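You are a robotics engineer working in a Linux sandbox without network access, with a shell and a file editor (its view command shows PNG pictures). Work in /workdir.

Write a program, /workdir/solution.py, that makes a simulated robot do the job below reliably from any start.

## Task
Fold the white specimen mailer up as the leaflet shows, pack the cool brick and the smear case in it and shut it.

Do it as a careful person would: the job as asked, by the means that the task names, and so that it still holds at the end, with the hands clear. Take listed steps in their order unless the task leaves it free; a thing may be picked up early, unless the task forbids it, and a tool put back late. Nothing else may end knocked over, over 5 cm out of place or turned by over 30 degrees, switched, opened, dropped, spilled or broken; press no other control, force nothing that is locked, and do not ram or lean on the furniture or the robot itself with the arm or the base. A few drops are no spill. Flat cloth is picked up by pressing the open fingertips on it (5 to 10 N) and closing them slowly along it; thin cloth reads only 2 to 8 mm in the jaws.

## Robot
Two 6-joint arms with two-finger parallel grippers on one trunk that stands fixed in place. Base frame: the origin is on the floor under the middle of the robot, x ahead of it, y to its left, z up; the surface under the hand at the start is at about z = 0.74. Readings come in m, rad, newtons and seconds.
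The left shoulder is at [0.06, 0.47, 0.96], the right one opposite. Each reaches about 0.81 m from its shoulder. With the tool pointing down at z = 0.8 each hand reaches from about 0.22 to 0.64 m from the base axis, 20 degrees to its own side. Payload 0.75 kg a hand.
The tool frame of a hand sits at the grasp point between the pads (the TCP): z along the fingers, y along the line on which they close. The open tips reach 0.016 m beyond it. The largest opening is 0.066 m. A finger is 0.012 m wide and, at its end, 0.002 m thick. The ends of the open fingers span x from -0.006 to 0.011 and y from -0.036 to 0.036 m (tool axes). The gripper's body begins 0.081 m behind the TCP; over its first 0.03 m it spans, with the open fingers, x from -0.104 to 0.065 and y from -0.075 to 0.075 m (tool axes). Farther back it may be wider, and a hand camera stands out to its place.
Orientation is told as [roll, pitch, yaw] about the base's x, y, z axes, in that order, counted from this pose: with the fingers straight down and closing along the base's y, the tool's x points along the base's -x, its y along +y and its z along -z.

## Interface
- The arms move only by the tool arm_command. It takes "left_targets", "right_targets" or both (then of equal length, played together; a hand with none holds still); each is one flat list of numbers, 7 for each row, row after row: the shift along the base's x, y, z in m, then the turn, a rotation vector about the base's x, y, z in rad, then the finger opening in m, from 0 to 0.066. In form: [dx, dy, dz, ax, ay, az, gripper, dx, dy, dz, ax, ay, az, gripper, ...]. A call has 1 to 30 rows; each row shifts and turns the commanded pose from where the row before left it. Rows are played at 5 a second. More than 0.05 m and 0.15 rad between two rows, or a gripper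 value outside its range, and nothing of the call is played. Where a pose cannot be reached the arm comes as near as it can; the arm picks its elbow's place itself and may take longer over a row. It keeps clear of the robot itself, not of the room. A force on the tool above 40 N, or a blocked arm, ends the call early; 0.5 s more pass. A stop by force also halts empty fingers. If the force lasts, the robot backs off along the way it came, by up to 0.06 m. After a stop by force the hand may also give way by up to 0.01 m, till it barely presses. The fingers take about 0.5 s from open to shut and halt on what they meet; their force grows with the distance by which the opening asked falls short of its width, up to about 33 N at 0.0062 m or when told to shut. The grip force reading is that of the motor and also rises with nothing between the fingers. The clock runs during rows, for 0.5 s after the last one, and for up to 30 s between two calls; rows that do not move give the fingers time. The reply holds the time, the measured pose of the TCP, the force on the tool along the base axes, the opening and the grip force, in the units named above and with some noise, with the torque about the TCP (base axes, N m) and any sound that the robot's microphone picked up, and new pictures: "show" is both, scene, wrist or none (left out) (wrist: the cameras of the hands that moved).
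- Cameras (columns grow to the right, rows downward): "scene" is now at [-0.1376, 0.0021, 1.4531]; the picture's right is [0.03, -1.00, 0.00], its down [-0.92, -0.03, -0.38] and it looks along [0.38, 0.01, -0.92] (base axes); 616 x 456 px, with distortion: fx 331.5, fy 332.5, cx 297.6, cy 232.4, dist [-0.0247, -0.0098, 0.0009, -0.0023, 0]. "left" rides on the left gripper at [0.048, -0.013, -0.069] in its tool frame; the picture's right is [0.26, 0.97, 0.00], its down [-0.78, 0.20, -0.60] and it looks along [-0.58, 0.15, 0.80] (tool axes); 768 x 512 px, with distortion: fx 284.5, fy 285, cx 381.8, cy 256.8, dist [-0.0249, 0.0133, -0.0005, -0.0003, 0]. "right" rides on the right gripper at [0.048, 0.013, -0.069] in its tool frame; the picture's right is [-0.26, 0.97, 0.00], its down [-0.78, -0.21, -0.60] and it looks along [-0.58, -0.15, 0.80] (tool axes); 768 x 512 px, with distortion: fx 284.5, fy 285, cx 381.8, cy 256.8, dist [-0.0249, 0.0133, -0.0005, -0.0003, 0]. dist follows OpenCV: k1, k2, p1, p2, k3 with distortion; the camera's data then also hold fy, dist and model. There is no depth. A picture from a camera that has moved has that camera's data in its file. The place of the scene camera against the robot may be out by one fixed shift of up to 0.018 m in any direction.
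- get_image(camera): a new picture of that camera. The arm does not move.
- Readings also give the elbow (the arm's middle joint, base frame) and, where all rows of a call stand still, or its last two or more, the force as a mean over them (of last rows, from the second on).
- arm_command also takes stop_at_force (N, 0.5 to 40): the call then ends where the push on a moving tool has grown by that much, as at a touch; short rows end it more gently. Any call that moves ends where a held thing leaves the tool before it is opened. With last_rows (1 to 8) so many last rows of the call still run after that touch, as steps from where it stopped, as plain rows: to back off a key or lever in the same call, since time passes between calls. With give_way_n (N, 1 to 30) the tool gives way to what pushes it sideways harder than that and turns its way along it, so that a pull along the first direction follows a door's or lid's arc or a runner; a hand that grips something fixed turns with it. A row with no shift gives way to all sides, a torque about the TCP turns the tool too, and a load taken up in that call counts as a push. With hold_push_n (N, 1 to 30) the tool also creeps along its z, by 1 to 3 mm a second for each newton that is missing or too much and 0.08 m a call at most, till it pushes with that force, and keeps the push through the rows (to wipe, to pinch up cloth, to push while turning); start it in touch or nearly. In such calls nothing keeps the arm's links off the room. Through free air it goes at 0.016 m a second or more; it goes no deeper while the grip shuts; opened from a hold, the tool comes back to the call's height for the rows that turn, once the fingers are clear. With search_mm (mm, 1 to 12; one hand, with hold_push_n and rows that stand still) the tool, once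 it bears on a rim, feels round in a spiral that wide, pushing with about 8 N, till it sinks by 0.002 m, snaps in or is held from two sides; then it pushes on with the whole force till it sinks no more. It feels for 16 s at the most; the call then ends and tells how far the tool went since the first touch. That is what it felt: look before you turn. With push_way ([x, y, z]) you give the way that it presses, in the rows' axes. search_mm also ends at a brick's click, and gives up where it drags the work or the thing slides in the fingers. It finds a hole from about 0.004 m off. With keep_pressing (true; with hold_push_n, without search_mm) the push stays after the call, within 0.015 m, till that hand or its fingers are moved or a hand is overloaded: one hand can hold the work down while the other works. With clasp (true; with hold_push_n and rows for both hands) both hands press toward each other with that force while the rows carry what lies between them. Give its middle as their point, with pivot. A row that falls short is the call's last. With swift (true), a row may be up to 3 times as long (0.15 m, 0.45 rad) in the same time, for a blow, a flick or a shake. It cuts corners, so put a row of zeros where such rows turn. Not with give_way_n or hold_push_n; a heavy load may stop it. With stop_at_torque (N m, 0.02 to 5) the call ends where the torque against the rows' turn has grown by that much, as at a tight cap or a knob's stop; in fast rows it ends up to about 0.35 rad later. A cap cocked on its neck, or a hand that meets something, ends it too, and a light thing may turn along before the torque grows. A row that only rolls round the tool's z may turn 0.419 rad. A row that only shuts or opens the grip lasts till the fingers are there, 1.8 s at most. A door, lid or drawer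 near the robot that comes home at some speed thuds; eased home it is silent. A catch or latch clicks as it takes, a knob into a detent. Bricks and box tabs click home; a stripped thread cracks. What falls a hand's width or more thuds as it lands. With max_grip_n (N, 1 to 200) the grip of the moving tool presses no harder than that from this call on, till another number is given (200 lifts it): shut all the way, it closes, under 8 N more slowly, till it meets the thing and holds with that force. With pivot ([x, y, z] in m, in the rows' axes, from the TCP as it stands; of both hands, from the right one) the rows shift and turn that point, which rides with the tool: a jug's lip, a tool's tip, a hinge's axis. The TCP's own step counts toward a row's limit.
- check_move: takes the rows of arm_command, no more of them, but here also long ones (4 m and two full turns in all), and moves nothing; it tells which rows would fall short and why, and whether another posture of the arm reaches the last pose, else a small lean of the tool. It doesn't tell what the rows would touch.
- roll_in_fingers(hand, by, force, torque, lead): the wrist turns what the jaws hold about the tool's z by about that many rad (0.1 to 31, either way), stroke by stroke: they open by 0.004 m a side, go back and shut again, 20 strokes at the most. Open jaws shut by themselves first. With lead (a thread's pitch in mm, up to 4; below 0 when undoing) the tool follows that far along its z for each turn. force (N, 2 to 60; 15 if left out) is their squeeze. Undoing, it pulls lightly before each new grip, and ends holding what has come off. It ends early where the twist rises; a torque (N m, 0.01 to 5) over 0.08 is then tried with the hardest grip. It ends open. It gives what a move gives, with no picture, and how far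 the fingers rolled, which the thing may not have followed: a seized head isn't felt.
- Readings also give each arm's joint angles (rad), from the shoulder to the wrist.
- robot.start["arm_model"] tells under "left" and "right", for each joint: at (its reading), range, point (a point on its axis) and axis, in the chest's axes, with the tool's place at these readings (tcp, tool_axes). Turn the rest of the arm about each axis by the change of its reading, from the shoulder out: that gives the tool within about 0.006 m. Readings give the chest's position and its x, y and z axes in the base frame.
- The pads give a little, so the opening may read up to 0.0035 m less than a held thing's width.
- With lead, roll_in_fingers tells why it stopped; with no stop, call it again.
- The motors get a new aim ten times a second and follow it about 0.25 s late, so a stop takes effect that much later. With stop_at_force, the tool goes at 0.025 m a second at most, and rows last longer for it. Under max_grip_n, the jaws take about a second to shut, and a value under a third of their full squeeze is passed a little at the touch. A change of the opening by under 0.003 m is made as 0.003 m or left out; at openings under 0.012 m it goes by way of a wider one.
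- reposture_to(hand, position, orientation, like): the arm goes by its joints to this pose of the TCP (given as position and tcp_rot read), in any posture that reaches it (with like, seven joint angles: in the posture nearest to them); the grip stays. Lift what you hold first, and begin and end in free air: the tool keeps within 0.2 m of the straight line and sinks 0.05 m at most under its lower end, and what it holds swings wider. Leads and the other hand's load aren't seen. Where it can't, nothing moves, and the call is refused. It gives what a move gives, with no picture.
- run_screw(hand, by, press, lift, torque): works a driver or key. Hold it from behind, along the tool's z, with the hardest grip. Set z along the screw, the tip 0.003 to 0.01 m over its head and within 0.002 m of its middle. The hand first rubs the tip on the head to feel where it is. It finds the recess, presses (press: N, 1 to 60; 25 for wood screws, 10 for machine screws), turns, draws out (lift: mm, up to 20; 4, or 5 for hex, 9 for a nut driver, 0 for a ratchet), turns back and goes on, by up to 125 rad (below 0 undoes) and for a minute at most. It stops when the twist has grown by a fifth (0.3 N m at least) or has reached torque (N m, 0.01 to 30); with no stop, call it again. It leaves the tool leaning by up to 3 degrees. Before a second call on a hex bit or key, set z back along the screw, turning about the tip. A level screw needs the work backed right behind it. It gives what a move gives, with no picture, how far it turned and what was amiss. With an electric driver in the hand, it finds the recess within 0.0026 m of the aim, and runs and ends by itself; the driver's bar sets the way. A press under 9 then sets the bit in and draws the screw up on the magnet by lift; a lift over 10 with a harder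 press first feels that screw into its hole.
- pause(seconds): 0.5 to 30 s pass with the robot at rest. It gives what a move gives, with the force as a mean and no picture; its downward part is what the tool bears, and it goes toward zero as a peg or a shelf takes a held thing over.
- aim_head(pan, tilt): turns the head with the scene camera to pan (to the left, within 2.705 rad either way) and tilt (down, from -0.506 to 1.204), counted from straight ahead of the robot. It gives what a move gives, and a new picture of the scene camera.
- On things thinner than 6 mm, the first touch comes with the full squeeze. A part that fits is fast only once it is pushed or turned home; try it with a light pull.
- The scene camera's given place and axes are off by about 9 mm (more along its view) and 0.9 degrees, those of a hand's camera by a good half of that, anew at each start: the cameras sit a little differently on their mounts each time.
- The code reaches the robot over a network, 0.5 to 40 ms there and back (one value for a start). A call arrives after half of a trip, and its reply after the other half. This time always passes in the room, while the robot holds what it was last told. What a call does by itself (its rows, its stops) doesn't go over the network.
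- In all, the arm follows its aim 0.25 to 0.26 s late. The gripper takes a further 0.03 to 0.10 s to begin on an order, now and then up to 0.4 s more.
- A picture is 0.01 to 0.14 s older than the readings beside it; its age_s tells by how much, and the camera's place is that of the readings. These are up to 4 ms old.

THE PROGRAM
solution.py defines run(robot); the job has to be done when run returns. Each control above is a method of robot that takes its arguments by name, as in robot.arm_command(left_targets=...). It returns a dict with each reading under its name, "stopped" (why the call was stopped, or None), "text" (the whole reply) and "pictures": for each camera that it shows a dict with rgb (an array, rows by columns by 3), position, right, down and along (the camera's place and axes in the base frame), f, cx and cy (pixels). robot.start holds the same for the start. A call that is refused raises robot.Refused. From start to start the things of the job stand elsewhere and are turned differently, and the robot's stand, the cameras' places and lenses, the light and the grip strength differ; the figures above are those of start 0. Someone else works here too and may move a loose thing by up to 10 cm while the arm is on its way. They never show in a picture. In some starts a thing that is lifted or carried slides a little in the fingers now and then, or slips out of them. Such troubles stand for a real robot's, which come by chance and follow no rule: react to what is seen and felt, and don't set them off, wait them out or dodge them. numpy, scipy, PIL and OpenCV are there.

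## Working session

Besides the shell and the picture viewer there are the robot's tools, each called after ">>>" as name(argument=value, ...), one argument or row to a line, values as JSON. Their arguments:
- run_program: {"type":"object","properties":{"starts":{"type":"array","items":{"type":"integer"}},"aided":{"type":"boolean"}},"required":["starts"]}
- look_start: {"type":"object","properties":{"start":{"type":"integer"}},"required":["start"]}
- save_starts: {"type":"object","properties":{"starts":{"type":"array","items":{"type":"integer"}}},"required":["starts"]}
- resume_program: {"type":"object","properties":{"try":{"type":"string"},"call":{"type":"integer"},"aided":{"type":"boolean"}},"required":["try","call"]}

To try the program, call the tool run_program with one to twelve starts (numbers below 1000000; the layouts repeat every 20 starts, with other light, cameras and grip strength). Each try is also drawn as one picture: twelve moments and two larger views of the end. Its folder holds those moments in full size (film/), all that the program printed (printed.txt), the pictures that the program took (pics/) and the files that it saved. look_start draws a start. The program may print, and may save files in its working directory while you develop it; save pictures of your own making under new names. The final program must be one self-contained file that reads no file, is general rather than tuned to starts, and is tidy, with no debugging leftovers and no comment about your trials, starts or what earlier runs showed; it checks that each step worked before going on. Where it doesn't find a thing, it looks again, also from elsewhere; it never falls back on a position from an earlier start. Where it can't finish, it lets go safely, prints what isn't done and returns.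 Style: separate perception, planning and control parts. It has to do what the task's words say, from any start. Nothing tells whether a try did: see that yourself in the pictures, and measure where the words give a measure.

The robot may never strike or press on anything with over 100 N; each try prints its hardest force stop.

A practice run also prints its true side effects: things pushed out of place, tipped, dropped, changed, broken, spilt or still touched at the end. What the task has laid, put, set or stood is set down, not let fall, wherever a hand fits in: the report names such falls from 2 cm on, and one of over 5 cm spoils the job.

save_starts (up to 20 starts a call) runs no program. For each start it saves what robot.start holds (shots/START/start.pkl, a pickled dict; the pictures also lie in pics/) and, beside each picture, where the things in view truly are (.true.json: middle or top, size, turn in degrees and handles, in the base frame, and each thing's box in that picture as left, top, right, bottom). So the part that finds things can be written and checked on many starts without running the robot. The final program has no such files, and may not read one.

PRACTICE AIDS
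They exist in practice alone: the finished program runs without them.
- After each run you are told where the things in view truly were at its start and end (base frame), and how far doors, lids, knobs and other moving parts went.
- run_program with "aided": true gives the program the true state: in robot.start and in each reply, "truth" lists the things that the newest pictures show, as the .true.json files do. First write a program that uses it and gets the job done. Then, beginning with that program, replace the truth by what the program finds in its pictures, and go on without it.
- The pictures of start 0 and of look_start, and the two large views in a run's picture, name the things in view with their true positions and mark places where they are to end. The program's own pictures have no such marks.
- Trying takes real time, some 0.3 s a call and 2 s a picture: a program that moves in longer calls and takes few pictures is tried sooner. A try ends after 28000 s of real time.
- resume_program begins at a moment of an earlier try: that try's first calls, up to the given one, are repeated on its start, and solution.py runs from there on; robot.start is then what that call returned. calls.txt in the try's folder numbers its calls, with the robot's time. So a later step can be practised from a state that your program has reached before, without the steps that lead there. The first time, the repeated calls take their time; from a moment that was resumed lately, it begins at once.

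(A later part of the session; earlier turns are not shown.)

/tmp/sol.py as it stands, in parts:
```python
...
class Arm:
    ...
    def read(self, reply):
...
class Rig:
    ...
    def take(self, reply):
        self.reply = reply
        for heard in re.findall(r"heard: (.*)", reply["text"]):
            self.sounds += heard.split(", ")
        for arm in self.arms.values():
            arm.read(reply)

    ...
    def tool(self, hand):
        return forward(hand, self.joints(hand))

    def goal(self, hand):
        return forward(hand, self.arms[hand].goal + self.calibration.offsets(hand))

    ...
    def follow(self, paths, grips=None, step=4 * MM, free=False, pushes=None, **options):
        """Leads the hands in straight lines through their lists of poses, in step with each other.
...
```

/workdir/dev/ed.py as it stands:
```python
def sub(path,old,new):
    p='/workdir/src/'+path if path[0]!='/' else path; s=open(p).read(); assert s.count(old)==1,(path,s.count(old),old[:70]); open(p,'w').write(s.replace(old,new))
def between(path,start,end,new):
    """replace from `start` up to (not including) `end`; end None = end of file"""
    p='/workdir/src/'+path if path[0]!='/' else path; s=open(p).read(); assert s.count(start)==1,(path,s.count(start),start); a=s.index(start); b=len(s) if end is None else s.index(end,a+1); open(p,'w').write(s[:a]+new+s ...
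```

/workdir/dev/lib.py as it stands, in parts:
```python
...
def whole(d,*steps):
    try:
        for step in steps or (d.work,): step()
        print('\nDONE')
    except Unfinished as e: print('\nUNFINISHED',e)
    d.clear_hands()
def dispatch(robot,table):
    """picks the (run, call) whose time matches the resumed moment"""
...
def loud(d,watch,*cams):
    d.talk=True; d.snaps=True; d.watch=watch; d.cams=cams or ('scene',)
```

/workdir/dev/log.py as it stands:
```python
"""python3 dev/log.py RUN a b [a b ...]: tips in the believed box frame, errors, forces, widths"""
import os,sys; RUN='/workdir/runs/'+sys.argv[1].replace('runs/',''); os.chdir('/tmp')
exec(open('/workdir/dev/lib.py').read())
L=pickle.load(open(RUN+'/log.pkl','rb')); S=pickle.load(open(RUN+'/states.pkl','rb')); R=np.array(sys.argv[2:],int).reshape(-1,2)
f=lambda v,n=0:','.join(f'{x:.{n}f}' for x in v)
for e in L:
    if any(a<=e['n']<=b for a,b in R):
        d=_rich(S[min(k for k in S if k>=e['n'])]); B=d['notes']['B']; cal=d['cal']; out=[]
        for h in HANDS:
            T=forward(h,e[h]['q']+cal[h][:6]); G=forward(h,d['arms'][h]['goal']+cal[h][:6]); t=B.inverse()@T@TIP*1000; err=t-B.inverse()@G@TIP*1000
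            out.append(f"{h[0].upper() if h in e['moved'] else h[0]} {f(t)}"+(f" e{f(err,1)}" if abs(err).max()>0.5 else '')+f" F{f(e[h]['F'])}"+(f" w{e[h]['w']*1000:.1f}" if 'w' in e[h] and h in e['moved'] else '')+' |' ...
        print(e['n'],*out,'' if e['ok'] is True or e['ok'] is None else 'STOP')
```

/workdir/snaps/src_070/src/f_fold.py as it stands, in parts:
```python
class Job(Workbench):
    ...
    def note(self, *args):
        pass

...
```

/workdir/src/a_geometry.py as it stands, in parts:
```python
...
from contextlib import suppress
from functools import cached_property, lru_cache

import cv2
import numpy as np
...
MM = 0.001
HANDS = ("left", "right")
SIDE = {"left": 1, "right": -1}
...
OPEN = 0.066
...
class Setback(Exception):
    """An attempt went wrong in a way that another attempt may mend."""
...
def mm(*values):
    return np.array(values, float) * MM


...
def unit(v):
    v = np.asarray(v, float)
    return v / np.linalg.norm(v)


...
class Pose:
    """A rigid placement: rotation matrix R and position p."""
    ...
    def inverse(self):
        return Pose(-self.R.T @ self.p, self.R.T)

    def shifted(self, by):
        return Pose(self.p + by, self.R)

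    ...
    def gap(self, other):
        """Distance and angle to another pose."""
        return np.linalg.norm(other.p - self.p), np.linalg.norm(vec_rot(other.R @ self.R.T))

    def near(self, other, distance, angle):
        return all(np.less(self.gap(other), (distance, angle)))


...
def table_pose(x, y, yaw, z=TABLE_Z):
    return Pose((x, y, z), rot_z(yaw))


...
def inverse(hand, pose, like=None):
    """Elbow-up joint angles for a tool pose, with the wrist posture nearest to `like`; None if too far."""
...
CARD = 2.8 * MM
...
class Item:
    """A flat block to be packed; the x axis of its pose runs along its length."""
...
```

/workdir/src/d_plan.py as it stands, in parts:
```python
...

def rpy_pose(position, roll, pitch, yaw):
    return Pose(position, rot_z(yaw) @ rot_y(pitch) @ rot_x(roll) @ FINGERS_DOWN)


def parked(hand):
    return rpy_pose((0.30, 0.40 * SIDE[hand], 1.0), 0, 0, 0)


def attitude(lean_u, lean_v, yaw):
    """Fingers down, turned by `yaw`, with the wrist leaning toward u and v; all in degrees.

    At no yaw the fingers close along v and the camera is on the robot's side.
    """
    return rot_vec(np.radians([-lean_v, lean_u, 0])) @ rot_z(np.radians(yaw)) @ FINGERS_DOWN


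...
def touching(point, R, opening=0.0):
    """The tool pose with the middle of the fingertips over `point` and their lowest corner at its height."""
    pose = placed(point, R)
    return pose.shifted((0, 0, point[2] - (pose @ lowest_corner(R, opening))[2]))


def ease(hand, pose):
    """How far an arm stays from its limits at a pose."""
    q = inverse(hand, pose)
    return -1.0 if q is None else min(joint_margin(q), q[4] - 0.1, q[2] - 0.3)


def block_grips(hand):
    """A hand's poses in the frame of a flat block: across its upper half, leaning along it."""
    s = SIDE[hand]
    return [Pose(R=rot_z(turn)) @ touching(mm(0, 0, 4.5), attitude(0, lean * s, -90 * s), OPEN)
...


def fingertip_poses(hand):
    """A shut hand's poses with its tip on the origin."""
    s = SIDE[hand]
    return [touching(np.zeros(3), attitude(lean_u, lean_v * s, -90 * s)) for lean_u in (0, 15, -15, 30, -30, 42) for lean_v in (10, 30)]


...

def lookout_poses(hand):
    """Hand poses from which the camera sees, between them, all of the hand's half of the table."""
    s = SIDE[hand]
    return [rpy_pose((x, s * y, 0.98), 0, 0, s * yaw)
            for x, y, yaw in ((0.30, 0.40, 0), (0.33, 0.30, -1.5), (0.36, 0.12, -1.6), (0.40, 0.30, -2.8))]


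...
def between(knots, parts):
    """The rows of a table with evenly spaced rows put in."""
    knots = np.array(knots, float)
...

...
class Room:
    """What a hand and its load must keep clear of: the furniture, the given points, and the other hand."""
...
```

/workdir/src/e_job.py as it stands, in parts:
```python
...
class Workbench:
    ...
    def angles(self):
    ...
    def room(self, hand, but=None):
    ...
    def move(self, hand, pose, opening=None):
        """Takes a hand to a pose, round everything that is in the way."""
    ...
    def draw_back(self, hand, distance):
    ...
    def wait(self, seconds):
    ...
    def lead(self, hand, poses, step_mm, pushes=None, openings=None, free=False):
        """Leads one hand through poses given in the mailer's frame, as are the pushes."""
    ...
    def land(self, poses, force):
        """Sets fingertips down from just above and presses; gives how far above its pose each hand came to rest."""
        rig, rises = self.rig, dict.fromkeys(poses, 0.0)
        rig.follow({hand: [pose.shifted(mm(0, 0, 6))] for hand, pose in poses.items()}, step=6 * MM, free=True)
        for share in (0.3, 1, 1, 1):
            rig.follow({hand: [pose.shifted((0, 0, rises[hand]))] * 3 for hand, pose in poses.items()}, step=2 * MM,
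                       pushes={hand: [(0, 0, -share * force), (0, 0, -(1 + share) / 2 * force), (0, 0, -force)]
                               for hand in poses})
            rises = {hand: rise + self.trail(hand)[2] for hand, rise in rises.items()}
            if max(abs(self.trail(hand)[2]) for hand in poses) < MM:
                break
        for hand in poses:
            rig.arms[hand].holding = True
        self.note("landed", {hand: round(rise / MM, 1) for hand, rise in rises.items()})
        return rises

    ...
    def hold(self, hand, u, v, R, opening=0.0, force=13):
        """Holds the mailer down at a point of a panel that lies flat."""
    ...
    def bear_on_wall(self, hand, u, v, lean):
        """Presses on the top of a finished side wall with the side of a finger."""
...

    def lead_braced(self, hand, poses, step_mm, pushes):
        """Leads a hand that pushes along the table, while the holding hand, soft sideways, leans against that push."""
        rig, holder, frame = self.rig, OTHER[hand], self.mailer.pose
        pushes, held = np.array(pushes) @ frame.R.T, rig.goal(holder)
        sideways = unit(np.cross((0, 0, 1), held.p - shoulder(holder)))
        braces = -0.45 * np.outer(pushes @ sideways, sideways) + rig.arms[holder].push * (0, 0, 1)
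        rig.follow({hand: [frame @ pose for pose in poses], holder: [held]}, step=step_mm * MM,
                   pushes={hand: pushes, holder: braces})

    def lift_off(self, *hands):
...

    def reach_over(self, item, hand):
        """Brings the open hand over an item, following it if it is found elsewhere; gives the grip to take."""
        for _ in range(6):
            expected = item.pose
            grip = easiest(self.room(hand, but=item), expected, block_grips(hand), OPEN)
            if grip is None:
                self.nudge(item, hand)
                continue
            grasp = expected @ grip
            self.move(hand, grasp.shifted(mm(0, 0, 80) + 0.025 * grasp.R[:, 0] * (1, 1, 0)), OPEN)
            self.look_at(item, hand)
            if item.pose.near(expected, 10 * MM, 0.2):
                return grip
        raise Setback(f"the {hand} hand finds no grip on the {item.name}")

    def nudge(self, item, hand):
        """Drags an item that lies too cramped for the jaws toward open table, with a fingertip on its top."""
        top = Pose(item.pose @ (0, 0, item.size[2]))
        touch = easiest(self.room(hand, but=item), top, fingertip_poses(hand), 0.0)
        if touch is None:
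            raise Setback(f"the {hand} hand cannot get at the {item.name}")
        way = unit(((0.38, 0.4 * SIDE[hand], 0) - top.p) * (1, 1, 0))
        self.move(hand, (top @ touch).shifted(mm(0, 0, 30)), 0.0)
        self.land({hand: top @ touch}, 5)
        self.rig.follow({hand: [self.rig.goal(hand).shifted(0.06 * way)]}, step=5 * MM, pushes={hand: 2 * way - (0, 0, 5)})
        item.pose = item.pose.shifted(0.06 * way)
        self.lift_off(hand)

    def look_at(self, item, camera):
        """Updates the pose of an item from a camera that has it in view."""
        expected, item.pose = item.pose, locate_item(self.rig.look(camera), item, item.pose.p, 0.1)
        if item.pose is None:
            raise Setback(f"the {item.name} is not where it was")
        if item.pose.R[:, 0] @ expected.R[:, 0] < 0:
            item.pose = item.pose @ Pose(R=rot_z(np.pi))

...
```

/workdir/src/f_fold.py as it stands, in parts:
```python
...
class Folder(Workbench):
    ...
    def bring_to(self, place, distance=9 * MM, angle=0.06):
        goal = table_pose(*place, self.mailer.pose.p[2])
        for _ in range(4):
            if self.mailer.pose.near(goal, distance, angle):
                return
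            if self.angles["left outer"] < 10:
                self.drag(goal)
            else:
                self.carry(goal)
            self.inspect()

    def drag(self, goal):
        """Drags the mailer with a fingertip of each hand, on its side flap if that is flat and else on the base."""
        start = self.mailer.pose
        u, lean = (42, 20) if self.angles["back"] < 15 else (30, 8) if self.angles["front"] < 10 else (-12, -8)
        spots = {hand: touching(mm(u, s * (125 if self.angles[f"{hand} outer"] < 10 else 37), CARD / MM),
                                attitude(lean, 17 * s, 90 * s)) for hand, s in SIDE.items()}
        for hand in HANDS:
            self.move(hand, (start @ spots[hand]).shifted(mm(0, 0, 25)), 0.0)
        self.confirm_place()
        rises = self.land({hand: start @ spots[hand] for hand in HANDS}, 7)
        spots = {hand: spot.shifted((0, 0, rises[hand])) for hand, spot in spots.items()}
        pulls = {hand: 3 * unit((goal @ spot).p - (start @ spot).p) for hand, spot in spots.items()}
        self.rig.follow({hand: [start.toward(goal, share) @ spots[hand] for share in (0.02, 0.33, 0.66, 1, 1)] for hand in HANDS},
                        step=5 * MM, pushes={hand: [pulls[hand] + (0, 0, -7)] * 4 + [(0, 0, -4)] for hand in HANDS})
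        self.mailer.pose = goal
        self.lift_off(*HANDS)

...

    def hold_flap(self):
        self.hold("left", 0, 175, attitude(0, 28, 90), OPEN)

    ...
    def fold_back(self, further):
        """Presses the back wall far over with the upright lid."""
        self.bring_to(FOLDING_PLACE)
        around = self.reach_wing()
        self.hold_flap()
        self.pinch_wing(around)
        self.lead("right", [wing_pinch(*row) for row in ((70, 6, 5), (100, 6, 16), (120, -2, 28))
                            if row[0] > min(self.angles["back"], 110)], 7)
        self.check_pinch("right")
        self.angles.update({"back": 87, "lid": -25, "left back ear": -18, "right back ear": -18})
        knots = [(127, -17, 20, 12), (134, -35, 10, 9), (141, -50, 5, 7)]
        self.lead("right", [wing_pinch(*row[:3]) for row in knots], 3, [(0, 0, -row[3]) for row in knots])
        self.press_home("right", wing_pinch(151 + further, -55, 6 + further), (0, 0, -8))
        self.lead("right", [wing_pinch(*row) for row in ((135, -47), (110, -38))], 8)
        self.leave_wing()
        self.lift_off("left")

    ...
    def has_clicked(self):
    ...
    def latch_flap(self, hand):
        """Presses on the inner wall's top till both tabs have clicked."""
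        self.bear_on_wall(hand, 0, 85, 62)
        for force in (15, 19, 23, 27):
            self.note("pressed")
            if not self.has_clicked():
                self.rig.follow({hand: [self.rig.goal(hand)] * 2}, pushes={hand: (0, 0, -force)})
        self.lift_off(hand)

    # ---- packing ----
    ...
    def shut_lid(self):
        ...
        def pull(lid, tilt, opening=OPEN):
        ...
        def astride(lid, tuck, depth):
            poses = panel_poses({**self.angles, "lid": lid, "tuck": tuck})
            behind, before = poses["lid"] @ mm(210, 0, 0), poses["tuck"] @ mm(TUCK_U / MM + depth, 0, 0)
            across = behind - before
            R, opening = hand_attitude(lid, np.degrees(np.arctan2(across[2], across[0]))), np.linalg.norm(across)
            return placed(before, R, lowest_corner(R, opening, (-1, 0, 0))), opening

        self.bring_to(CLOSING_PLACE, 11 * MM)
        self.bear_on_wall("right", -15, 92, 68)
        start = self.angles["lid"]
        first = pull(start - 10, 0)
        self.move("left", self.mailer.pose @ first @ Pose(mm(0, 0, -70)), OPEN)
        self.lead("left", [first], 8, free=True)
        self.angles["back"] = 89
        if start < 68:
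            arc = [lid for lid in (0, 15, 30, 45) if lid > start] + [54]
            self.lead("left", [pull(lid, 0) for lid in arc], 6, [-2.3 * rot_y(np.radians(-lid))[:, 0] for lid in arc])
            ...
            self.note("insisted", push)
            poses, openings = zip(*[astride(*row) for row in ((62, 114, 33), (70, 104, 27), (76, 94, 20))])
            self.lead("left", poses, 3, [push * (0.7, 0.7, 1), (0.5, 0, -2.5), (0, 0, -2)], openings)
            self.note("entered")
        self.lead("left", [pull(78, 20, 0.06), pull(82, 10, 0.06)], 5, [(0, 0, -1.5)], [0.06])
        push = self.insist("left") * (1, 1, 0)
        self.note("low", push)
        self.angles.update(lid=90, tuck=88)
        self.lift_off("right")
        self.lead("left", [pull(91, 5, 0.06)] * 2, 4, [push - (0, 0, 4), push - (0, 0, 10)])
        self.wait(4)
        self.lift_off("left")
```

```bash
cd /workdir && cp -r src snaps/s074 && cat > /tmp/e1.py <<'EOF'
exec(open('/workdir/dev/ed.py').read())
between('d_plan.py','def fingertip_poses(hand):','def lookout_poses','''def fingertip_poses(hand, item):
    """A shut hand's poses with its tip on an item, the most upright ones first."""
    s = SIDE[hand]
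    leans = sorted(product((0, 15, -15, 30, -30, 45, -45), (10, 30, -10, 45, -30)), key=np.linalg.norm)
    return [touching(item.pose @ (along, 0, item.size[2]), attitude(lean_u, lean_v * s, yaw * s))
            for along in mm(0, 20, -20) for lean_u, lean_v in leans for yaw in (-90, -135, -45, 0)]


def dragging_poses(hand, angles):
    """A shut hand's poses in the mailer's frame with its tip on the side flap if that is flat, and else on the base."""
    s = SIDE[hand]
    v = 125 if angles[f"{hand} outer"] < 10 else 37
    spots = [(30, 8), (10, 0), (-12, -8)] if angles["front"] < 10 else [(-12, -8), (0, 0)]
    if angles["back"] < 15:
        spots += [(42, 20), (46, 30), (-35, -15)]
    return [touching(mm(u, s * v, CARD / MM), attitude(lean, s * out, 90 * s)) for out in (17, 28) for u, lean in spots]


def easiest(room, frames, poses, opening):
    """The first of the poses that, in each of the frames, is easy for the arm and clear for the hand; None if none will do."""
    def comfort(pose):
        reach = min(EASY, *(ease(room.hand, pose.shifted((0, 0, z))) for z in (0, 0.08)))
        return reach if reach > 0.06 and room.gap(inverse(room.hand, pose), opening) > 0 else 0

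    best, most = None, 0
    for pose in poses:
        least = min(comfort(frame @ pose) for frame in frames)
        if least > most:
            best, most = pose, least
        if most == EASY:
            break
    return best


''')
sub('d_plan.py','''def rpy_pose(position, roll, pitch, yaw):''','''EASY = 0.25     # rad: an arm that stays so far from its limits moves freely


def rpy_pose(position, roll, pitch, yaw):''')
sub('a_geometry.py','from functools import cached_property, lru_cache\n','from functools import cached_property, lru_cache\nfrom itertools import product\n')
between('e_job.py','    def reach_over(self, item, hand):','    def look_at(','''    def reach_over(self, item, hand):
        """Brings the open hand over an item, following it if it is found elsewhere; gives the grip to take."""
        for _ in range(7):
            grip = easiest(self.room(hand, but=item), [item.pose], block_grips(hand), OPEN)
            if grip is None:
                self.nudge(item, hand)
            elif self.hover(item, hand, item.pose @ grip, OPEN):
                return grip
        raise Setback(f"the {hand} hand finds no grip on the {item.name}")

    def hover(self, item, hand, pose, opening):
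        """Brings a hand above a pose at an item; tells whether the item still lies as it did."""
        expected = item.pose
        self.move(hand, pose.shifted(mm(0, 0, 80) + 0.025 * pose.R[:, 0] * (1, 1, 0)), opening)
        self.look_at(item, hand)
        return item.pose.near(expected, 10 * MM, 0.2)

    def nudge(self, item, hand):
        """Drags an item that lies too cramped for the jaws toward open table, with a fingertip on its top."""
        touch = easiest(self.room(hand, but=item), [Pose()], fingertip_poses(hand, item), 0.0)
        if touch is None:
            raise Setback(f"the {hand} hand cannot get at the {item.name}")
        if not self.hover(item, hand, touch, 0.0):
            return
        way = unit(((0.38, 0.4 * SIDE[hand], 0) - item.pose.p) * (1, 1, 0))
        self.land({hand: touch}, 5)
        self.rig.follow({hand: [self.rig.goal(hand).shifted(0.06 * way)]}, step=5 * MM, pushes={hand: 2 * way - (0, 0, 5)})
        item.pose = item.pose.shifted(0.06 * way)
        self.lift_off(hand)

''')
between('e_job.py','        for share in (0.3, 1, 1, 1):','            rises = {hand: rise +','''        for _ in range(4):
            rig.follow({hand: [pose.shifted((0, 0, rises[hand] + z)) for z in mm(1.5, 0, 0)] for hand, pose in poses.items()},
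                       step=2 * MM, pushes=dict.fromkeys(poses, np.outer((0.2, 0.6, 1), (0, 0, -force))))
''')
between('f_fold.py','    def drag(self, goal):','        for hand in HANDS:\n            self.move(hand, (start','''    def drag(self, goal):
        """Drags the mailer with a fingertip of each hand."""
        start = self.mailer.pose
        spots = {hand: easiest(self.room(hand, but=self.mailer), [start, goal], dragging_poses(hand, self.angles), 0.0)
                 for hand in HANDS}
        if None in spots.values():
            raise Setback("the mailer lies out of reach")
''')
EOF
python3 /tmp/e1.py && cat > /tmp/cov.py <<'EOF'
import os; os.chdir('/tmp')
exec(open('/workdir/dev/lib.py').read())
import time
h='left'; room=Room(h,np.zeros((0,3)),inverse('right',parked('right')),OPEN)
it=Item('b','blue',mm(100,52,16))
t=time.time()
for x in np.arange(0.19,0.66,0.03):
    row=[]
    for y in np.arange(0.02,0.72,0.06):
        g=n=0
        for yaw in np.radians(np.arange(0,180,30)):
            it.pose=table_pose(x,y,yaw)
            if easiest(room,[it.pose],block_grips(h),OPEN): g+=1
            elif easiest(room,[Pose()],fingertip_poses(h,it),0.0): n+=1
        row.append(f'{g}/{n}'+('!' if g+n<6 else ' '))
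    print(f'{x:.2f}',*row)
print(time.time()-t)
EOF
python3 /tmp/cov.py
```

```text
0.19 0/3! 0/3! 0/3! 0/3! 0/3! 0/3! 0/3! 0/3! 0/3! 0/3! 0/3! 0/3!
0.22 1/5  1/5  1/5  1/5  1/5  1/5  1/5  0/6  0/6  1/5  1/5  1/5 
0.25 3/3  3/3  3/3  3/3  3/3  2/4  2/4  2/4  2/4  2/4  2/4  3/3 
0.28 6/0  6/0  6/0  6/0  6/0  6/0  6/0  6/0  6/0  6/0  6/0  6/0 
0.31 6/0  6/0  6/0  6/0  6/0  6/0  6/0  6/0  6/0  6/0  6/0  6/0 
0.34 6/0  6/0  6/0  6/0  6/0  6/0  6/0  6/0  6/0  6/0  6/0  6/0 
0.37 6/0  6/0  6/0  6/0  6/0  6/0  6/0  6/0  6/0  6/0  6/0  6/0 
0.40 6/0  6/0  6/0  6/0  6/0  6/0  6/0  6/0  6/0  6/0  6/0  6/0 
0.43 6/0  6/0  6/0  6/0  6/0  6/0  6/0  6/0  6/0  6/0  6/0  6/0 
0.46 5/1  6/0  6/0  6/0  6/0  6/0  6/0  6/0  6/0  6/0  6/0  6/0 
0.49 4/2  6/0  6/0  6/0  6/0  6/0  6/0  6/0  6/0  6/0  6/0  6/0 
0.52 4/2  5/1  6/0  6/0  6/0  6/0  6/0  6/0  6/0  6/0  6/0  6/0 
0.55 2/4  4/2  6/0  6/0  6/0  6/0  6/0  6/0  6/0  6/0  6/0  6/0 
0.58 0/6  2/4  3/3  3/3  3/3  3/3  3/3  3/3  3/3  3/3  3/3  3/3 
0.61 0/5! 0/5! 0/5! 0/5! 0/5! 0/5! 0/5! 0/5! 0/5! 0/5! 0/5! 0/5!
0.64 0/0! 0/0! 0/0! 0/0! 0/0! 0/0! 0/0! 0/0! 0/0! 0/0! 0/0! 0/0!
16.90034008026123
```

```bash
cd /workdir && cat src/b_track.py
```

```text
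# ---- following the mailer while it is folded ----

def lineage(name):
    return [] if name == "base" else [name] + lineage(PANELS[name].parent)


def edge_samples():
    """Points on all cut edges and creases: their panel's number, place, outward direction, and whether cut."""
    rows = []
    for number, (name, rim) in enumerate(rim_samples(5 * MM).items()):
        beyond = rim[:, :2] + 2.5 * MM * rim[:, 2:]
        joined = {other: inside_polygon(panel.outline, beyond) for other, panel in PANELS.items()}
        to_child = np.any([joined[other] & (PANELS[other].parent == name) for other in PANELS], 0)
        cut = ~joined.get(PANELS[name].parent, to_child)
        tab = (np.abs(rim[:, 3]) > 0.9) & (np.abs(np.abs(rim[:, 0]) - 0.03) < 0.014)
        vague = name.endswith("inner") & (tab | ~cut)
        rows.append(np.c_[np.full(len(rim), number), rim, cut][~to_child & ~vague])
    rows = np.vstack(rows)
    level = np.zeros(len(rows))
    return rows[:, 0].astype(int), np.c_[rows[:, 1:3], level + CARD / 2], np.c_[rows[:, 3:5], level], rows[:, 5] > 0


EDGE_PANEL, EDGE_PLACE, EDGE_OUTWARD, EDGE_CUT = edge_samples()
EDGE_TURNS_WITH = {crease: np.array([crease in lineage(name) for name in PANELS])[EDGE_PANEL] for crease in CREASES}


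def card_depth(panels, eye, rays):
    """How far along each unit ray from `eye` the nearest panel lies."""
    depth = np.full(len(rays), np.inf)
    for name, pose in panels.items():
        start, ways, outline = pose.inverse() @ eye, rays @ pose.R, PANELS[name].outline
        distance = (CARD / 2 - start[2]) / (ways[:, 2] + 1e-12)
        spots = start[:2] + distance[:, None] * ways[:, :2]
        hit = (distance > 0) & (distance < depth) & ((spots > outline.min(0)) & (spots < outline.max(0))).all(1)
        hit[hit] = inside_polygon(outline, spots[hit])
        depth[hit] = distance[hit]
    return depth


class Edges:
    """The mailer's edges that a view should show: brown lines amid card, and steps from card to the background."""

    def __init__(self, view, mailer, chosen=slice(None)):
        self.view, panels, eye = view, mailer.panels(), view.pose.p
        numbers = np.arange(len(EDGE_PANEL))[chosen]
        cut = EDGE_CUT[numbers]
        R = np.array([pose.R for pose in panels.values()])[EDGE_PANEL[numbers]]
        middle = np.array([pose.p for pose in panels.values()])[EDGE_PANEL[numbers]]
        middle += np.einsum("nij,nj->ni", R, EDGE_PLACE[numbers])
        outward = np.einsum("nij,nj->ni", R, EDGE_OUTWARD[numbers])
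        distance = np.linalg.norm(middle - eye, axis=1, keepdims=True)
        sight, pixel = (middle - eye) / distance, distance / view.focal[0]
        facing = -R[:, :, 2] * np.sign(dots(R[:, :, 2], sight))[:, None]
        along = np.cross(facing, outward)
        across = np.cross(sight, along)
        across /= np.linalg.norm(across, axis=1, keepdims=True)

        beyond = middle + (CARD / 2 + 2.5 * pixel) * across - eye
        behind = card_depth(panels, eye, beyond / np.linalg.norm(beyond, axis=1, keepdims=True))
        line = np.isfinite(behind)
        points = middle + ~line[:, None] * CARD / 2 * np.where(cut[:, None], facing, across)
        pixels, normals = image_normals(view, points, along, across)
        width = cut * np.maximum(dots(view.project(points - CARD * facing) - pixels, normals), 0)
        seen = (np.minimum(card_depth(panels, eye, sight), behind) > distance[:, 0] - 4 * MM) & view.shows(points)
        seen &= ~line | ((width > 1.3) & (behind > distance[:, 0] + 8 * MM))
        self.numbers, self.points, self.pixels, self.normals = numbers[seen], points[seen], pixels[seen], normals[seen]
        self.line, self.width = line[seen], width[seen]
        fall = np.maximum(-sight[seen, 2], 1e-3)
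        self.plain = self.line | (eye[0] + sight[seen, 0] * (eye[2] - TABLE_Z) / fall < LEAFLET_FOOT)

    def search(self, radius):
        """How far out each edge really lies, in pixels, and which were found."""
        if len(self.pixels) == 0:
            return np.zeros(0), np.zeros(0, bool)
        view, offsets = self.view, np.arange(-radius - 0.5, radius + 0.6, 0.5)
        tangent = self.normals[:, None, ::-1] * (1, -1)

        def colour(shift):
            pixels = self.pixels[:, None] + (offsets + np.reshape(shift, (-1, 1)))[..., None] * self.normals[:, None]
            return sum(sample(view.rgb, pixels + k * tangent) for k in (-2, 0, 2)) / 3

        table, card = view.tints
        inner, outer = view.whiteness(colour(-1)), view.whiteness(colour(1))
        far = colour(self.width + 2.5)
        brown = warmth(colour(self.width / 2)) > card + 0.1
        step = (outer < 0.72 * inner) & (np.abs(warmth(colour(-2.5)) - card) < 0.2)
        step &= ((warmth(far) < (table + card) / 2) & (far[..., 2] > 0.3 * inner)) | (brown & (self.width > 1.5)[:, None])

        flanks = np.minimum(*(view.whiteness(colour(k * (self.width / 2 + 1))) for k in (-1, 1)))
        core = sum(colour(k * self.width / 3) for k in (-1, 0, 1)) / 3
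        valley = (view.whiteness(core) < 0.7 * flanks) & (warmth(core) > card + 0.1)

        line = self.line[:, None]
        strength = np.where(line, flanks - view.whiteness(core), inner - outer)
        offset, height = strongest_step(strength, np.where(line, valley, step), offsets, radius)
        return offset, height > 12

    def support(self, radius, penalty):
        """Edges that are found count for the mailer's shape; plain ones that are missing count against it."""
        offset, found = self.search(radius)
        return np.where(found, 0.7 - 0.5 * np.minimum((offset / radius) ** 2, 1), -penalty * self.plain).sum()

    def share_found(self):
        return (self.search(2.0)[1] & self.plain).sum() / max(self.plain.sum(), 40)


CREASE_RANGES = {"front": (-3, 120), "back": (-3, 120), "lid": (-48, 96), "tuck": (-15, 111), "ear": (-42, 132),
                 "wing": (-24, 126), "outer": (0, 96), "inner": (0, 100)}
TOP_SHARE = 0.82    # the wall's narrow top is not seen by itself: it is taken to bend this much for each degree of the inner wall


def turned(mailer, crease, angle):
    top = {crease.replace("inner", "top"): TOP_SHARE * angle} if crease.endswith("inner") else {}
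    return mailer.bent({crease: angle, **top})


def scan_crease(views, mailer, crease, reach):
    """The mailer with one crease turned to where the pictures show it."""
    kind, start = crease.split()[-1], mailer.angles[crease]
    angles = start + np.arange(-reach, reach + 1, 1.5 if kind == "inner" else 3.0)
    angles = np.unique(np.clip(angles, *CREASE_RANGES[kind]))
    chosen = EDGE_PANEL == list(PANELS).index(crease) if kind == "outer" else EDGE_TURNS_WITH[crease]

    def evidence(shape, edges=slice(None), penalty=1.2):
        support = sum(Edges(view, shape, edges).support(3.0, penalty) for view in views)
        return support - 0.1 * penalty * abs(shape.angles[crease] - start)

    scores = np.array([evidence(turned(mailer, crease, angle), chosen, 0.3) for angle in angles])
    peaks = [k for k in np.argsort(-scores) if scores[k] == scores[max(k - 3, 0):k + 4].max()]
    shapes = [turned(mailer, crease, angles[k]) for k in peaks[:3]]
    if kind == "outer":
        shapes = [scan_crease(views, shape, crease.replace("outer", "inner"), reach) for shape in shapes]
    return max(shapes + [mailer], key=evidence)


def fit_mailer(views, mailer, creases, radii, chosen=slice(None)):
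    """Adjusts the mailer's place, the given creases and, a little, the cameras' poses to the edges found."""
    count = 3 + len(creases)
    spread = np.r_[0.05, 0.05, 0.3, [0.2] * len(creases), np.tile([0.008] * 3 + [0.0015] * 3, len(views))]
    for radius in radii:
        panels, centre = mailer.panels(), mailer.pose.p
        slopes, offsets, strayed = [], [], [np.zeros(count)]
        for k, view in enumerate(views):
            edges = Edges(view, mailer, chosen)
            offset, found = edges.search(max(radius / 2, 2) if view.camera == "scene" else radius)
            points, normals = edges.points[found], edges.normals[found]
            pull = np.stack([dots(view.project(points + 1e-4 * e) - edges.pixels[found], normals) / 1e-4 for e in np.eye(3)], 1)
            moment = np.cross(points - centre, pull)
            rows = np.zeros((len(points), len(spread)))
            rows[:, :3] = np.c_[pull[:, :2], moment[:, 2]]
            for column, crease in enumerate(creases, 3):
                pose, panel = panels[crease], PANELS[crease]
                rows[:, column] = np.cross(points - pose @ panel.pivot, pull) @ (pose.R @ panel.axis)
                rows[:, column] *= EDGE_TURNS_WITH[crease][edges.numbers[found]] * (1 + TOP_SHARE * crease.endswith("inner"))
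            rows[:, count + 6 * k:count + 6 * k + 6] = -np.c_[moment, pull]
            moved = view.pose @ view.expected.inverse()
            strayed.append(np.r_[vec_rot(moved.R), moved @ centre - centre])
            slopes.append(rows)
            offsets.append(offset[found])
        slopes, offsets, change = np.vstack(slopes), np.concatenate(offsets), np.zeros(len(spread))
        for scale in np.geomspace(radius, max(radius / 6, 0.5), 6):
            weights = 0.4 / (1 + ((offsets - slopes @ change) / scale) ** 2)
            change = np.linalg.solve(slopes.T * weights @ slopes + np.diag(spread ** -2),
                                     slopes.T @ (weights * offsets) - np.concatenate(strayed) / spread ** 2)
        mailer = Mailer(Pose(centre + (*change[:2], 0), rot_z(change[2]) @ mailer.pose.R), mailer.angles)
        for crease, turn in zip(creases, change[3:]):
            mailer = turned(mailer, crease, mailer.angles[crease] + np.degrees(turn))
        for view, six in zip(views, change[count:].reshape(-1, 6)):
            view.pose = Pose(centre) @ nudge(six) @ Pose(-centre) @ view.pose
    return mailer


def search_mailer(view, mailer, reach, turns):
    """The mailer moved to where its outline against the table fits a view best."""
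    table, card = view.tints
    split, lit = (table + card) / 2, view.rgb.max(-1) > 50
    is_table, is_card = (np.float32(lit & mask) for mask in (warmth(view.rgb) < split, warmth(view.rgb) > split))
    shifts = np.mgrid[-reach:reach + MM:5 * MM, -reach:reach + MM:5 * MM, 0:1].reshape(3, -1).T
    best = (-np.inf, mailer)
    for turn in turns:
        tried = Mailer(mailer.pose @ Pose(R=rot_z(turn)), mailer.angles)
        edges = Edges(view, tried, slice(None, None, 2))
        pixels, out = view.project(edges.points[~edges.line] + shifts[:, None]), 2.5 * edges.normals[~edges.line]
        if pixels.size:
            scores = (sample(is_card, pixels - out) * sample(is_table, pixels + out)).sum(1)
            scores -= 30 * np.linalg.norm(shifts, axis=1) + 3 * abs(turn)
            if scores.max() > best[0]:
                best = (scores.max(), Mailer(tried.pose.shifted(shifts[scores.argmax()]), mailer.angles))
    return best[1]


def locate_mailer(scene, mailer):
    """The mailer moved to where the scene camera shows it, or None if it does not."""
    best, most = None, 0.35
    for reach, widest in ((0.03, 12), (0.12, 36), (0.2, 72)):
        found = search_mailer(scene, mailer, reach, np.radians(np.arange(-widest, widest + 1, 4)))
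        found = fit_mailer([scene], found, [], (8, 4, 4))
        share, scene.pose = Edges(scene, found).share_found(), scene.expected
        if share > most + 0.05:
            best, most = found, share
        if most > 0.8 - 2 * (reach - 0.03):
            break
    return best


def refine_mailer(views, mailer, creases):
    """Where the mailer is and how the given creases stand, once its place is roughly known."""
    for view in views:
        view.pose = view.expected
    steady = ~np.any([EDGE_TURNS_WITH[crease] for crease in creases] + [np.zeros(len(EDGE_PANEL), bool)], 0)
    if sum(Edges(view, mailer, steady).plain.sum() for view in views) > 100:
        mailer = fit_mailer(views, mailer, [], (12, 8, 5), steady)
    for reach in (180, 18):
        for crease in creases:
            mailer = scan_crease(views, mailer, crease, reach)
        mailer = fit_mailer(views, mailer, creases, (8, 6, 4, 3, 2))
    return mailer


def track_mailer(views, guesses, creases):
    """The mailer as the views show it, the first being the scene camera's, and the share of its edges that they show.

    The guesses are tried in turn till one leads to a good fit.
    """
    best, most = None, 0.0
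    for guess in guesses:
        views[0].pose = views[0].expected
        mailer = refine_mailer(views, locate_mailer(views[0], guess) or guess, sorted(creases, key=CREASES.index))
        share = np.mean([Edges(view, mailer).share_found() for view in views])
        if share > most:
            best, most = mailer, share
        if most > 0.85:
            break
    return best, most


def shape_guesses(expected, before):
    """How the mailer may look after an attempt: as expected, halfway there, or as it was."""
    guesses = [expected]
    if max(abs(expected.angles[crease] - before[crease]) for crease in CREASES) > 15:
        for share in (0.65, 0.0):
            guesses.append(expected.bent({crease: angle + share * (expected.angles[crease] - angle)
                                          for crease, angle in before.items()}))
    return guesses


# ---- the things to be packed ----

def paint(rgb, item):
    """Where a top view has the item's colour."""
    if item.colour == "red":
        return rgb[..., 0] > 1.5 * rgb[..., 1:].max(-1) + 10
    warm, lit = warmth(rgb), rgb[..., 2] >= 0.55 * np.percentile(rgb[..., 2], 95)
    return lit & (warm < min(np.percentile(warm[lit], 35), -0.2) - 0.3)


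def locate_item(view, item, near, reach):
    """The pose of an item that lies flat within `reach` of a point at the level of its foot, or None."""
    cell, height = 1.5 * MM, item.size[2]
    us, vs = (np.arange(-r - 0.08, r + 0.08, cell) for r in np.broadcast_to(reach, 2))
    rgb = view.top_view(Pose(near), us, vs, height)
    painted = cv2.morphologyEx(np.uint8(paint(rgb, item)), cv2.MORPH_CLOSE, np.ones((9, 9), np.uint8))
    hulls = [cv2.convexHull(c) for c in cv2.findContours(painted, cv2.RETR_EXTERNAL, cv2.CHAIN_APPROX_SIMPLE)[0]]
    shares = np.array([cv2.contourArea(hull) for hull in hulls]) * cell ** 2 / np.prod(item.size[:2])
    if not ((shares > 0.2) & (shares < 2.2)).any():
        return None
    hull = hulls[np.argmin(np.abs(shares - 1.2))]
    seen = -np.float32(rgb[..., 2] > 0.5 * np.percentile(rgb[..., 2], 95))
    cv2.fillPoly(seen, [hull], 1.0)
    column, row = hull[:, 0].mean(0).round().astype(int)
    centre, half, play = near + (us[row], vs[column], 0), 50, 24
    seen = np.pad(seen, half + play)[row:row + 2 * (half + play) + 1, column:column + 2 * (half + play) + 1]
    eye, best = view.pose.p - centre, (-np.inf, None)
    for yaw in np.radians(np.arange(-90, 90, 1.5)):
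        corners = np.mgrid[-0.5:0.5:2j, -0.5:0.5:2j, 0:1:2j].reshape(3, -1).T * item.size @ rot_z(yaw).T
        corners = eye + (corners - eye) * (height - eye[2]) / (corners[:, 2:] - eye[2])
        shape = np.zeros((2 * half + 1, 2 * half + 1), np.float32)
        cv2.fillPoly(shape, [cv2.convexHull(np.int32(16 * (corners[:, 1::-1] / cell + half)))], 1.0, shift=4)
        scores = cv2.matchTemplate(seen, shape, cv2.TM_CCORR)
        if scores.max() > best[0]:
            shift = (np.argwhere(scores > scores.max() - 10).mean(0) - play) * cell
            best = (scores.max(), Pose(centre + (*shift, 0), rot_z(yaw)))
    return best[1]
```

```bash
cd /workdir && cat > /tmp/e2.py <<'EOF'
exec(open('/workdir/dev/ed.py').read())
sub('f_fold.py','self.bear_on_wall("right", -15, 92, 68)','self.bear_on_wall("right", -5, 90.5, 75)')
sub('f_fold.py','''        self.lift_off("right")
        self.lead("left", [pull(91, 5, 0.06)] * 2, 4, [push - (0, 0, 4), push - (0, 0, 10)])
        self.wait(4)
''','''        self.lead("left", [pull(91, 5, 0.06)] * 2, 4, [push - (0, 0, 4), push - (0, 0, 10)])
        self.leave_wall("right")
        self.wait(3)
''')
sub('f_fold.py','''        self.bear_on_wall(hand, 0, 85, 62)
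        for force in (15, 19, 23, 27):
            self.note("pressed")
            if not self.has_clicked():
                self.rig.follow({hand: [self.rig.goal(hand)] * 2}, pushes={hand: (0, 0, -force)})
        self.lift_off(hand)
''','''        self.bear_on_wall(hand, 0, 80, 62)
        for force in (15, 19, 23, 27):
            self.note("pressed")
            if force < 20 or not self.has_clicked():
                self.rig.follow({hand: [self.rig.goal(hand)] * 2}, pushes={hand: (0, 0, -force)})
        self.leave_wall(hand)
''')
sub('e_job.py','''    def lead_braced(self''','''    def leave_wall(self, hand):
        self.rig.follow({hand: [self.rig.goal(hand), self.rig.tool(hand).shifted(mm(0, 0, 1))]}, free=True)
        self.draw_back(hand, 0.035)

    def lead_braced(self''')
sub('f_fold.py','''    def hold_flap(self):
        self.hold("left", 0, 175, attitude(0, 28, 90), OPEN)''','''    def hold_flap(self, harder):
        self.hold("left", 0, 175, attitude(0, 28, 90), OPEN, 14 + harder)''')
s=open('/workdir/src/f_fold.py').read().replace('self.hold_flap()','self.hold_flap(further)'); open('/workdir/src/f_fold.py','w').write(s)
EOF
python3 /tmp/e2.py; python3 dev/dry.py 2>&1 | grep -E "hand|platform|leaflet|table|margin|pitch|reach |dry|Error|line|UNF|DONE"; python3 dev/log.py 082_start4 590 620; cat runs/082_start4/printed.txt | tail -30
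```

```text
  ! hold:193 land:172 left platform 5
  ! hold:193 land:174 left platform 4
  ! crease_front:160 lift_off:217 left platform 4
  ! <lambda>:82 shut_lid:530 left platform -2
DONE
dry ok 386 calls 13.3 s
590 l 67,150,131 F4,-2,-4 | R -20,-88,36 e2.6,5.5,3.4 F0,0,-2 w30.4 | 
591 l 67,150,131 F4,-2,-3 | R -48,-93,83 F2,4,-2 w30.4 | 
592 l 67,150,131 F4,-1,-5 | R -65,-141,174 F3,4,-1 w66.0 | 
593 L -64,140,174 F3,-3,-1 w66.0 | r -65,-141,174 F3,3,-1 | 
597 l -62,136,174 F4,-3,-1 | R -16,-95,88 F-2,1,0 w0.0 | 
599 l -62,136,174 F3,-3,-0 | R -14,-93,70 F-3,-0,2 w0.0 | 
600 l -62,136,174 F4,-2,0 | R -14,-92,62 e0.7,-0.1,-0.8 F2,1,20 w0.0 | 
601 L 97,40,180 F-5,3,0 w66.0 | r -14,-92,61 e0.7,-0.1,-1.7 F2,1,17 | 
602 L 106,1,123 F-5,6,2 w66.0 | r -14,-92,61 e0.7,-0.2,-1.7 F2,1,17 | 
603 L -48,-1,127 e5.2,-1.3,7.4 F-1,4,1 w66.0 | r -14,-92,61 e0.6,-0.3,-1.7 F1,1,19 | 
604 L -57,-1,117 e-3.8,-1.2,-3.4 F-2,5,1 w66.0 | r -14,-92,61 e0.6,-0.4,-1.7 F2,1,18 | 
605 L -34,-6,97 e-5.6,-0.5,-7.2 F-3,0,4 w35.7 | r -14,-92,61 e0.7,-0.5,-1.8 F2,-0,18 | 
606 L -34,-6,97 e-5.4,-0.3,-7.2 F-3,-1,4 w35.7 | r -14,-92,61 e0.7,-0.5,-1.8 F1,-1,17 | 
607 L -31,-3,98 e-2.6,2.3,-6.8 F-2,-1,3 w35.7 | r -14,-92,61 e0.7,-0.5,-1.8 F1,0,21 | 
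608 L -46,-6,75 e-1.8,-0.5,-2.3 F1,0,0 w25.3 | r -14,-93,61 e0.6,-0.6,-1.7 F2,0,19 | 
609 L -72,-1,68 e-2.7,-0.9,-3.0 F-1,4,2 w60.5 | r -14,-93,61 e0.6,-0.6,-1.7 F2,-1,20 | 
610 L -72,-1,68 e-2.8,-0.6,-2.9 F-3,4,1 w60.5 | r -14,-93,61 e0.6,-0.6,-1.7 F1,-1,18 | 
611 L -70,-0,68 e-1.6,-0.0,-3.0 F-2,3,1 w60.5 | r -14,-93,61 e0.6,-0.6,-1.7 F0,0,19 | 
612 l -70,0,69 e-0.7,0.2,-2.9 F-2,3,4 | R -16,-93,80 F5,3,-6 w0.0 | 
613 L -70,-1,62 e0.3,-1.2,3.5 F0,-0,18 w60.7 | r -17,-95,78 e-0.5,-1.7,-1.9 F2,3,-11 | 
615 L -73,-1,84 F1,-1,-2 w60.5 | r -17,-94,79 e-0.7,-1.1,-0.3 F3,1,-4 | 
616 L -68,139,173 F2,-2,-1 w66.0 | r -17,-94,79 e-0.8,-1.1,-0.3 F3,1,-4 | 
617 l -68,139,173 F2,-2,-0 | R -64,-139,178 F4,2,-2 w65.8 | 

@0 find mailer: 15 strains max 1.2
@50 find cool brick:
@51 find smear case:
@52 crease back wall: z -0.8 -0.3, #64 308 20 -15°; z -0.4, z 0.3, #83 307 21 -15° back=-0 lid=0;
@83 crease back wall AGAIN: z -0.5, z 0.5, #102 306 21 -16° back=3 lid=1 c0.85;
@102 crease back wall AGAIN: z -0.3, z 0.4, #121 306 20 -16° back=17 lid=-0 c0.83;
@121 crease back wall AGAIN: z -0.3, #142 306 22 -15° back=37 lid=2 c0.83;
@142 crease front wall: z -0.4 0.1, #154 402 4 -3°; z -0.7, #176 399 5 -5° front=34 back=36 lid=3;
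@176 fold back wall up: z -0.4 -0.1, #188 404 3 -0°; z -0.3, #215 397 2 -2° front=34 back=83 lid=-28;
@215 fold front wall up: z -0.4, #234 402 2 -1° front=87 back=83 lid=-28 LFE=-11 LBE=-16 RFE=-11 RBE=-16;
@234 fold left ears in: z -0.0, #256 402 2 -1° front=80 back=73 lid=-29 LFE=90 LBE=86;
@256 fold right ears in: z -0.1, #278 401 1 -1° front=79 back=75 lid=-29 RFE=89 RBE=88;
@278 stand walls upright: z 0.1, #298 402 2 -1° front=88 back=84 lid=-28;
@298 stand walls upright AGAIN: z -0.2, #314 402 0 -2° front=88 back=84 lid=-27;
@314 lift right flap: z -0.1, z 0.3, #332 403 0 -1° RO=-1 RI=12;
@332 raise right wall: z -0.2, #350 402 -1 -0° RO=49 RI=13 c0.83;
@350 latch right wall: z -0.2, <360 rslip> <367 click, click> #374 407 2 0° front=87 back=88 lid=-29 RO=90 RI=98;
@374 latch right wall AGAIN: z -1.6, #384 407 2 0° front=88 back=88 lid=-29 RO=90 RI=101;
@384 lift left flap: z 0.3, z 0.8, #402 399 -2 -3° LO=6 LI=2;
@402 raise left wall: z 0.4, #420 392 -4 -6° LO=50 LI=11;
@420 latch left wall: #432 403 6 -0°; z 0.4, <448 click, click> #455 404 0 0° front=89 back=90 lid=-31 LO=89 LI=101;
@455 latch left wall AGAIN: z -2.8, #465 404 0 -0° front=89 back=90 lid=-31 LO=89 LI=91;
@465 pack cool brick: #467 1mm 6°; #473 404 0 -0°; z 0.0, #482 4mm 0°; #486 405 0 -0° front=89 back=90 lid=-33;
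@486 pack smear case: #488 3mm 3°; #494 405 0 -0°; z 5.2, #503 4mm 0°; #507 405 0 -0° front=89 back=90 lid=-33;
@507 fold tuck flap: #519 392 -4 -1°; #541 393 -7 -0° lid=-31 tuck=64;
@541 fold right wing in: #568 392 -9 -1° lid=-33 RW=93;
@568 fold left wing in: <585 lslip> #596 394 -3 0° lid=-34 LW=93;
@596 shut lid: z -0.8,
UNFINISHED keep the mailer in view
```

```bash
cd /workdir && cat > solution.py <<'EOF'
exec(open('/workdir/dev/lib.py').read())
def a(d):
    loud(d,'right','scene','right'); whole(d,d.closing)
def b(d): whole(d,d.prepare)
def run(robot):
    dispatch(robot,{('082_start4',596):a,('082_start8',63):b})
EOF
grep -E "^@" runs/082_start8/printed.txt | head
```

```text
@0 find mailer: 14 strains max 9.6
@50 find cool brick:
@51 find smear case:
@52 set cool brick aside: z -3.6, #63 135mm 6°;Setback while trying to set the cool brick aside: the left hand cannot get at the cool brick
@63 set cool brick aside AGAIN:Setback while trying to set the cool brick aside: the left hand cannot get at the cool brick
@63 set cool brick aside AGAIN:Setback while trying to set the cool brick aside: the left hand cannot get at the cool brick
@63 set cool brick aside AGAIN:Setback while trying to set the cool brick aside: the left hand cannot get at the cool brick
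@63 set cool brick aside AGAIN:Setback while trying to set the cool brick aside: the left hand cannot get at the cool brick
@63 set cool brick aside AGAIN:Setback while trying to set the cool brick aside: the left hand cannot get at the cool brick
@63 set cool brick aside AGAIN:Setback while trying to set the cool brick aside: the left hand cannot get at the cool brick
```

>>> resume_program(
  try="082_start4",
  call=596,
  aided=true,
)

```text
start 4: the program ran to its end; ended at 1550 s after 39 calls; force stops 0; side effects: none; picture: runs/083_start4/film.png
truly, at the start (base frame, m): white specimen mailer middle [0.327, 0.024, 0.741], turned -105.0 degrees; cool brick middle [0.434, 0.419, 0.748], turned -84.0 degrees; white specimen mailer inside top [0.33, 0.023, 0.743], turned -105.0 degrees; smear case middle [0.369, -0.388, 0.748], turned 101.0 degrees; white specimen mailer right wall top middle [0.284, -0.13, 0.741], turned to 0.0 degrees (shut 90.0, open 0.0); white specimen mailer right inner wall middle [0.275, -0.16, 0.741], turned to 0.0 degrees (shut 90.0, open 0.0); white specimen mailer right outer wall middle [0.293, -0.099, 0.741], turned to -0.0 degrees (shut 90.0, open 0.0); white specimen mailer left outer wall middle [0.361, 0.147, 0.741], turned to -0.0 degrees (shut 90.0, open 0.0); white specimen mailer right back ear middle [0.376, -0.114, 0.741], turned to 0.0 degrees (shut 90.0, open 0.0); white specimen mailer left front ear middle [0.277, 0.162, 0.741], turned to -0.0 degrees (shut 90.0, open 0.0); white specimen mailer left wall top middle [0.369, 0.178, 0.741], turned to 0.0 degrees (shut 90.0, open 0.0); white specimen mailer left inner wall middle [0.378, 0.209, 0.741], turned to 0.0 degrees (shut 90.0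, open 0.0); white specimen mailer left back ear middle [0.44, 0.117, 0.741], turned to 0.0 degrees (shut 90.0, open 0.0); white specimen mailer right front ear middle [0.213, -0.069, 0.741], turned to -0.0 degrees (shut 90.0, open 0.0); white specimen mailer front wall middle [0.244, 0.047, 0.741], turned to 0.0 degrees (shut 90.0, open 0.0); white specimen mailer right lid wing middle [0.462, -0.126, 0.741], turned to 0.0 degrees (shut 90.0, open 0.0)
truly, at the end (base frame, m): white specimen mailer middle [0.394, -0.005, 0.741], turned -90.0 degrees; white specimen mailer right wall top middle [0.394, -0.101, 0.8], turned to 81.1 degrees (shut 90.0, open 0.0); white specimen mailer left wall top middle [0.394, 0.09, 0.799], turned to 91.5 degrees (shut 90.0, open 0.0); white specimen mailer left front ear middle [0.362, 0.09, 0.77], turned to 89.5 degrees (shut 90.0, open 0.0); white specimen mailer right outer wall middle [0.394, -0.104, 0.771], turned to 89.6 degrees (shut 90.0, open 0.0); white specimen mailer left outer wall middle [0.394, 0.093, 0.771], turned to 89.5 degrees (shut 90.0, open 0.0); white specimen mailer right inner wall middle [0.394, -0.097, 0.772], turned to 98.1 degrees (shut 90.0, open 0.0); white specimen mailer left inner wall middle [0.394, 0.086, 0.771], turned to 87.8 degrees (shut 90.0, open 0.0); white specimen mailer right lid wing middle [0.394, -0.091, 0.776], turned to 93.2 degrees (shut 90.0, open 0.0); white specimen mailer left lid wing middle [0.394, 0.08, 0.776], turned to 94.0 degrees (shut 90.0, open 0.0)
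truly, parts that move: white specimen mailer right wall top turns from 90 (shut) to 0 (open) degrees: 0 at the start, 0 to 83.4 on the way, 81.1 at the end; white specimen mailer right inner wall turns from 90 (shut) to 0 (open) degrees: 0 at the start, 0 to 111.4 on the way, 98.1 at the end; white specimen mailer right outer wall turns from 90 (shut) to 0 (open) degrees: -0 at the start, -0 to 90.9 on the way, 89.6 at the end; white specimen mailer left outer wall turns from 90 (shut) to 0 (open) degrees: -0 at the start, -3.8 to 90.5 on the way, 89.5 at the end; white specimen mailer right back ear turns from 90 (shut) to 0 (open) degrees: 0 at the start, -36.5 to 149.4 on the way, 89.5 at the end; white specimen mailer left front ear turns from 90 (shut) to 0 (open) degrees: -0 at the start, -25.2 to 153.5 on the way, 89.5 at the end; white specimen mailer left wall top turns from 90 (shut) to 0 (open) degrees: 0 at the start, -0.3 to 98.1 on the way, 91.5 at the end; white specimen mailer left inner wall turns from 90 (shut) to 0 (open) degrees: 0 at the start, 0 to 108.8 on the way, 87.8 at the end
resumed ('082_start4', 596)

@596 shut lid: z -0.9,
#606 pulled [ -4.3 -89.4  62.1] F[-2. -2. 18.] w0.0 back=91.3 front=89.6 LT=91.5 LW=94.1 lid=53.7 RBE=90.0 RFE=90.0 RI=98.1 RO=90.4 RT=82.2 RW=93.2 tuck=64.5 n12 [394, -5, 741] -90.0 

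#609 turned [ -4.2 -89.3  62.1] F[-1. -2. 18.] w0.0 LFE=89.5 lid=56.4 tuck=110.4 n12 [394, -5, 741] -90.0 

#613 insisted [ 3.66  1.11 -3.  ] [ -4.2 -89.3  62.1] F[-1. -1. 18.] w0.0 back=90.6 LI=87.8 lid=55.5 tuck=115.9 n13 [394, -5, 741] -90.0 

#616 entered [ -4.4 -89.3  62.1] F[-3. -2. 20.] w0.0 lid=75.0 tuck=100.9 n13 [394, -5, 741] -90.0 

#623 low [ 0.21  0.11 -0.  ] [ -4.4 -89.3  62.1] F[-1. -1. 18.] w0.0 back=91.3 lid=81.3 tuck=97.2 n13 [394, -5, 741] -90.0 
 #633 394 -3 0° front=88 back=92 lid=91 tuck=86;
DONE
```

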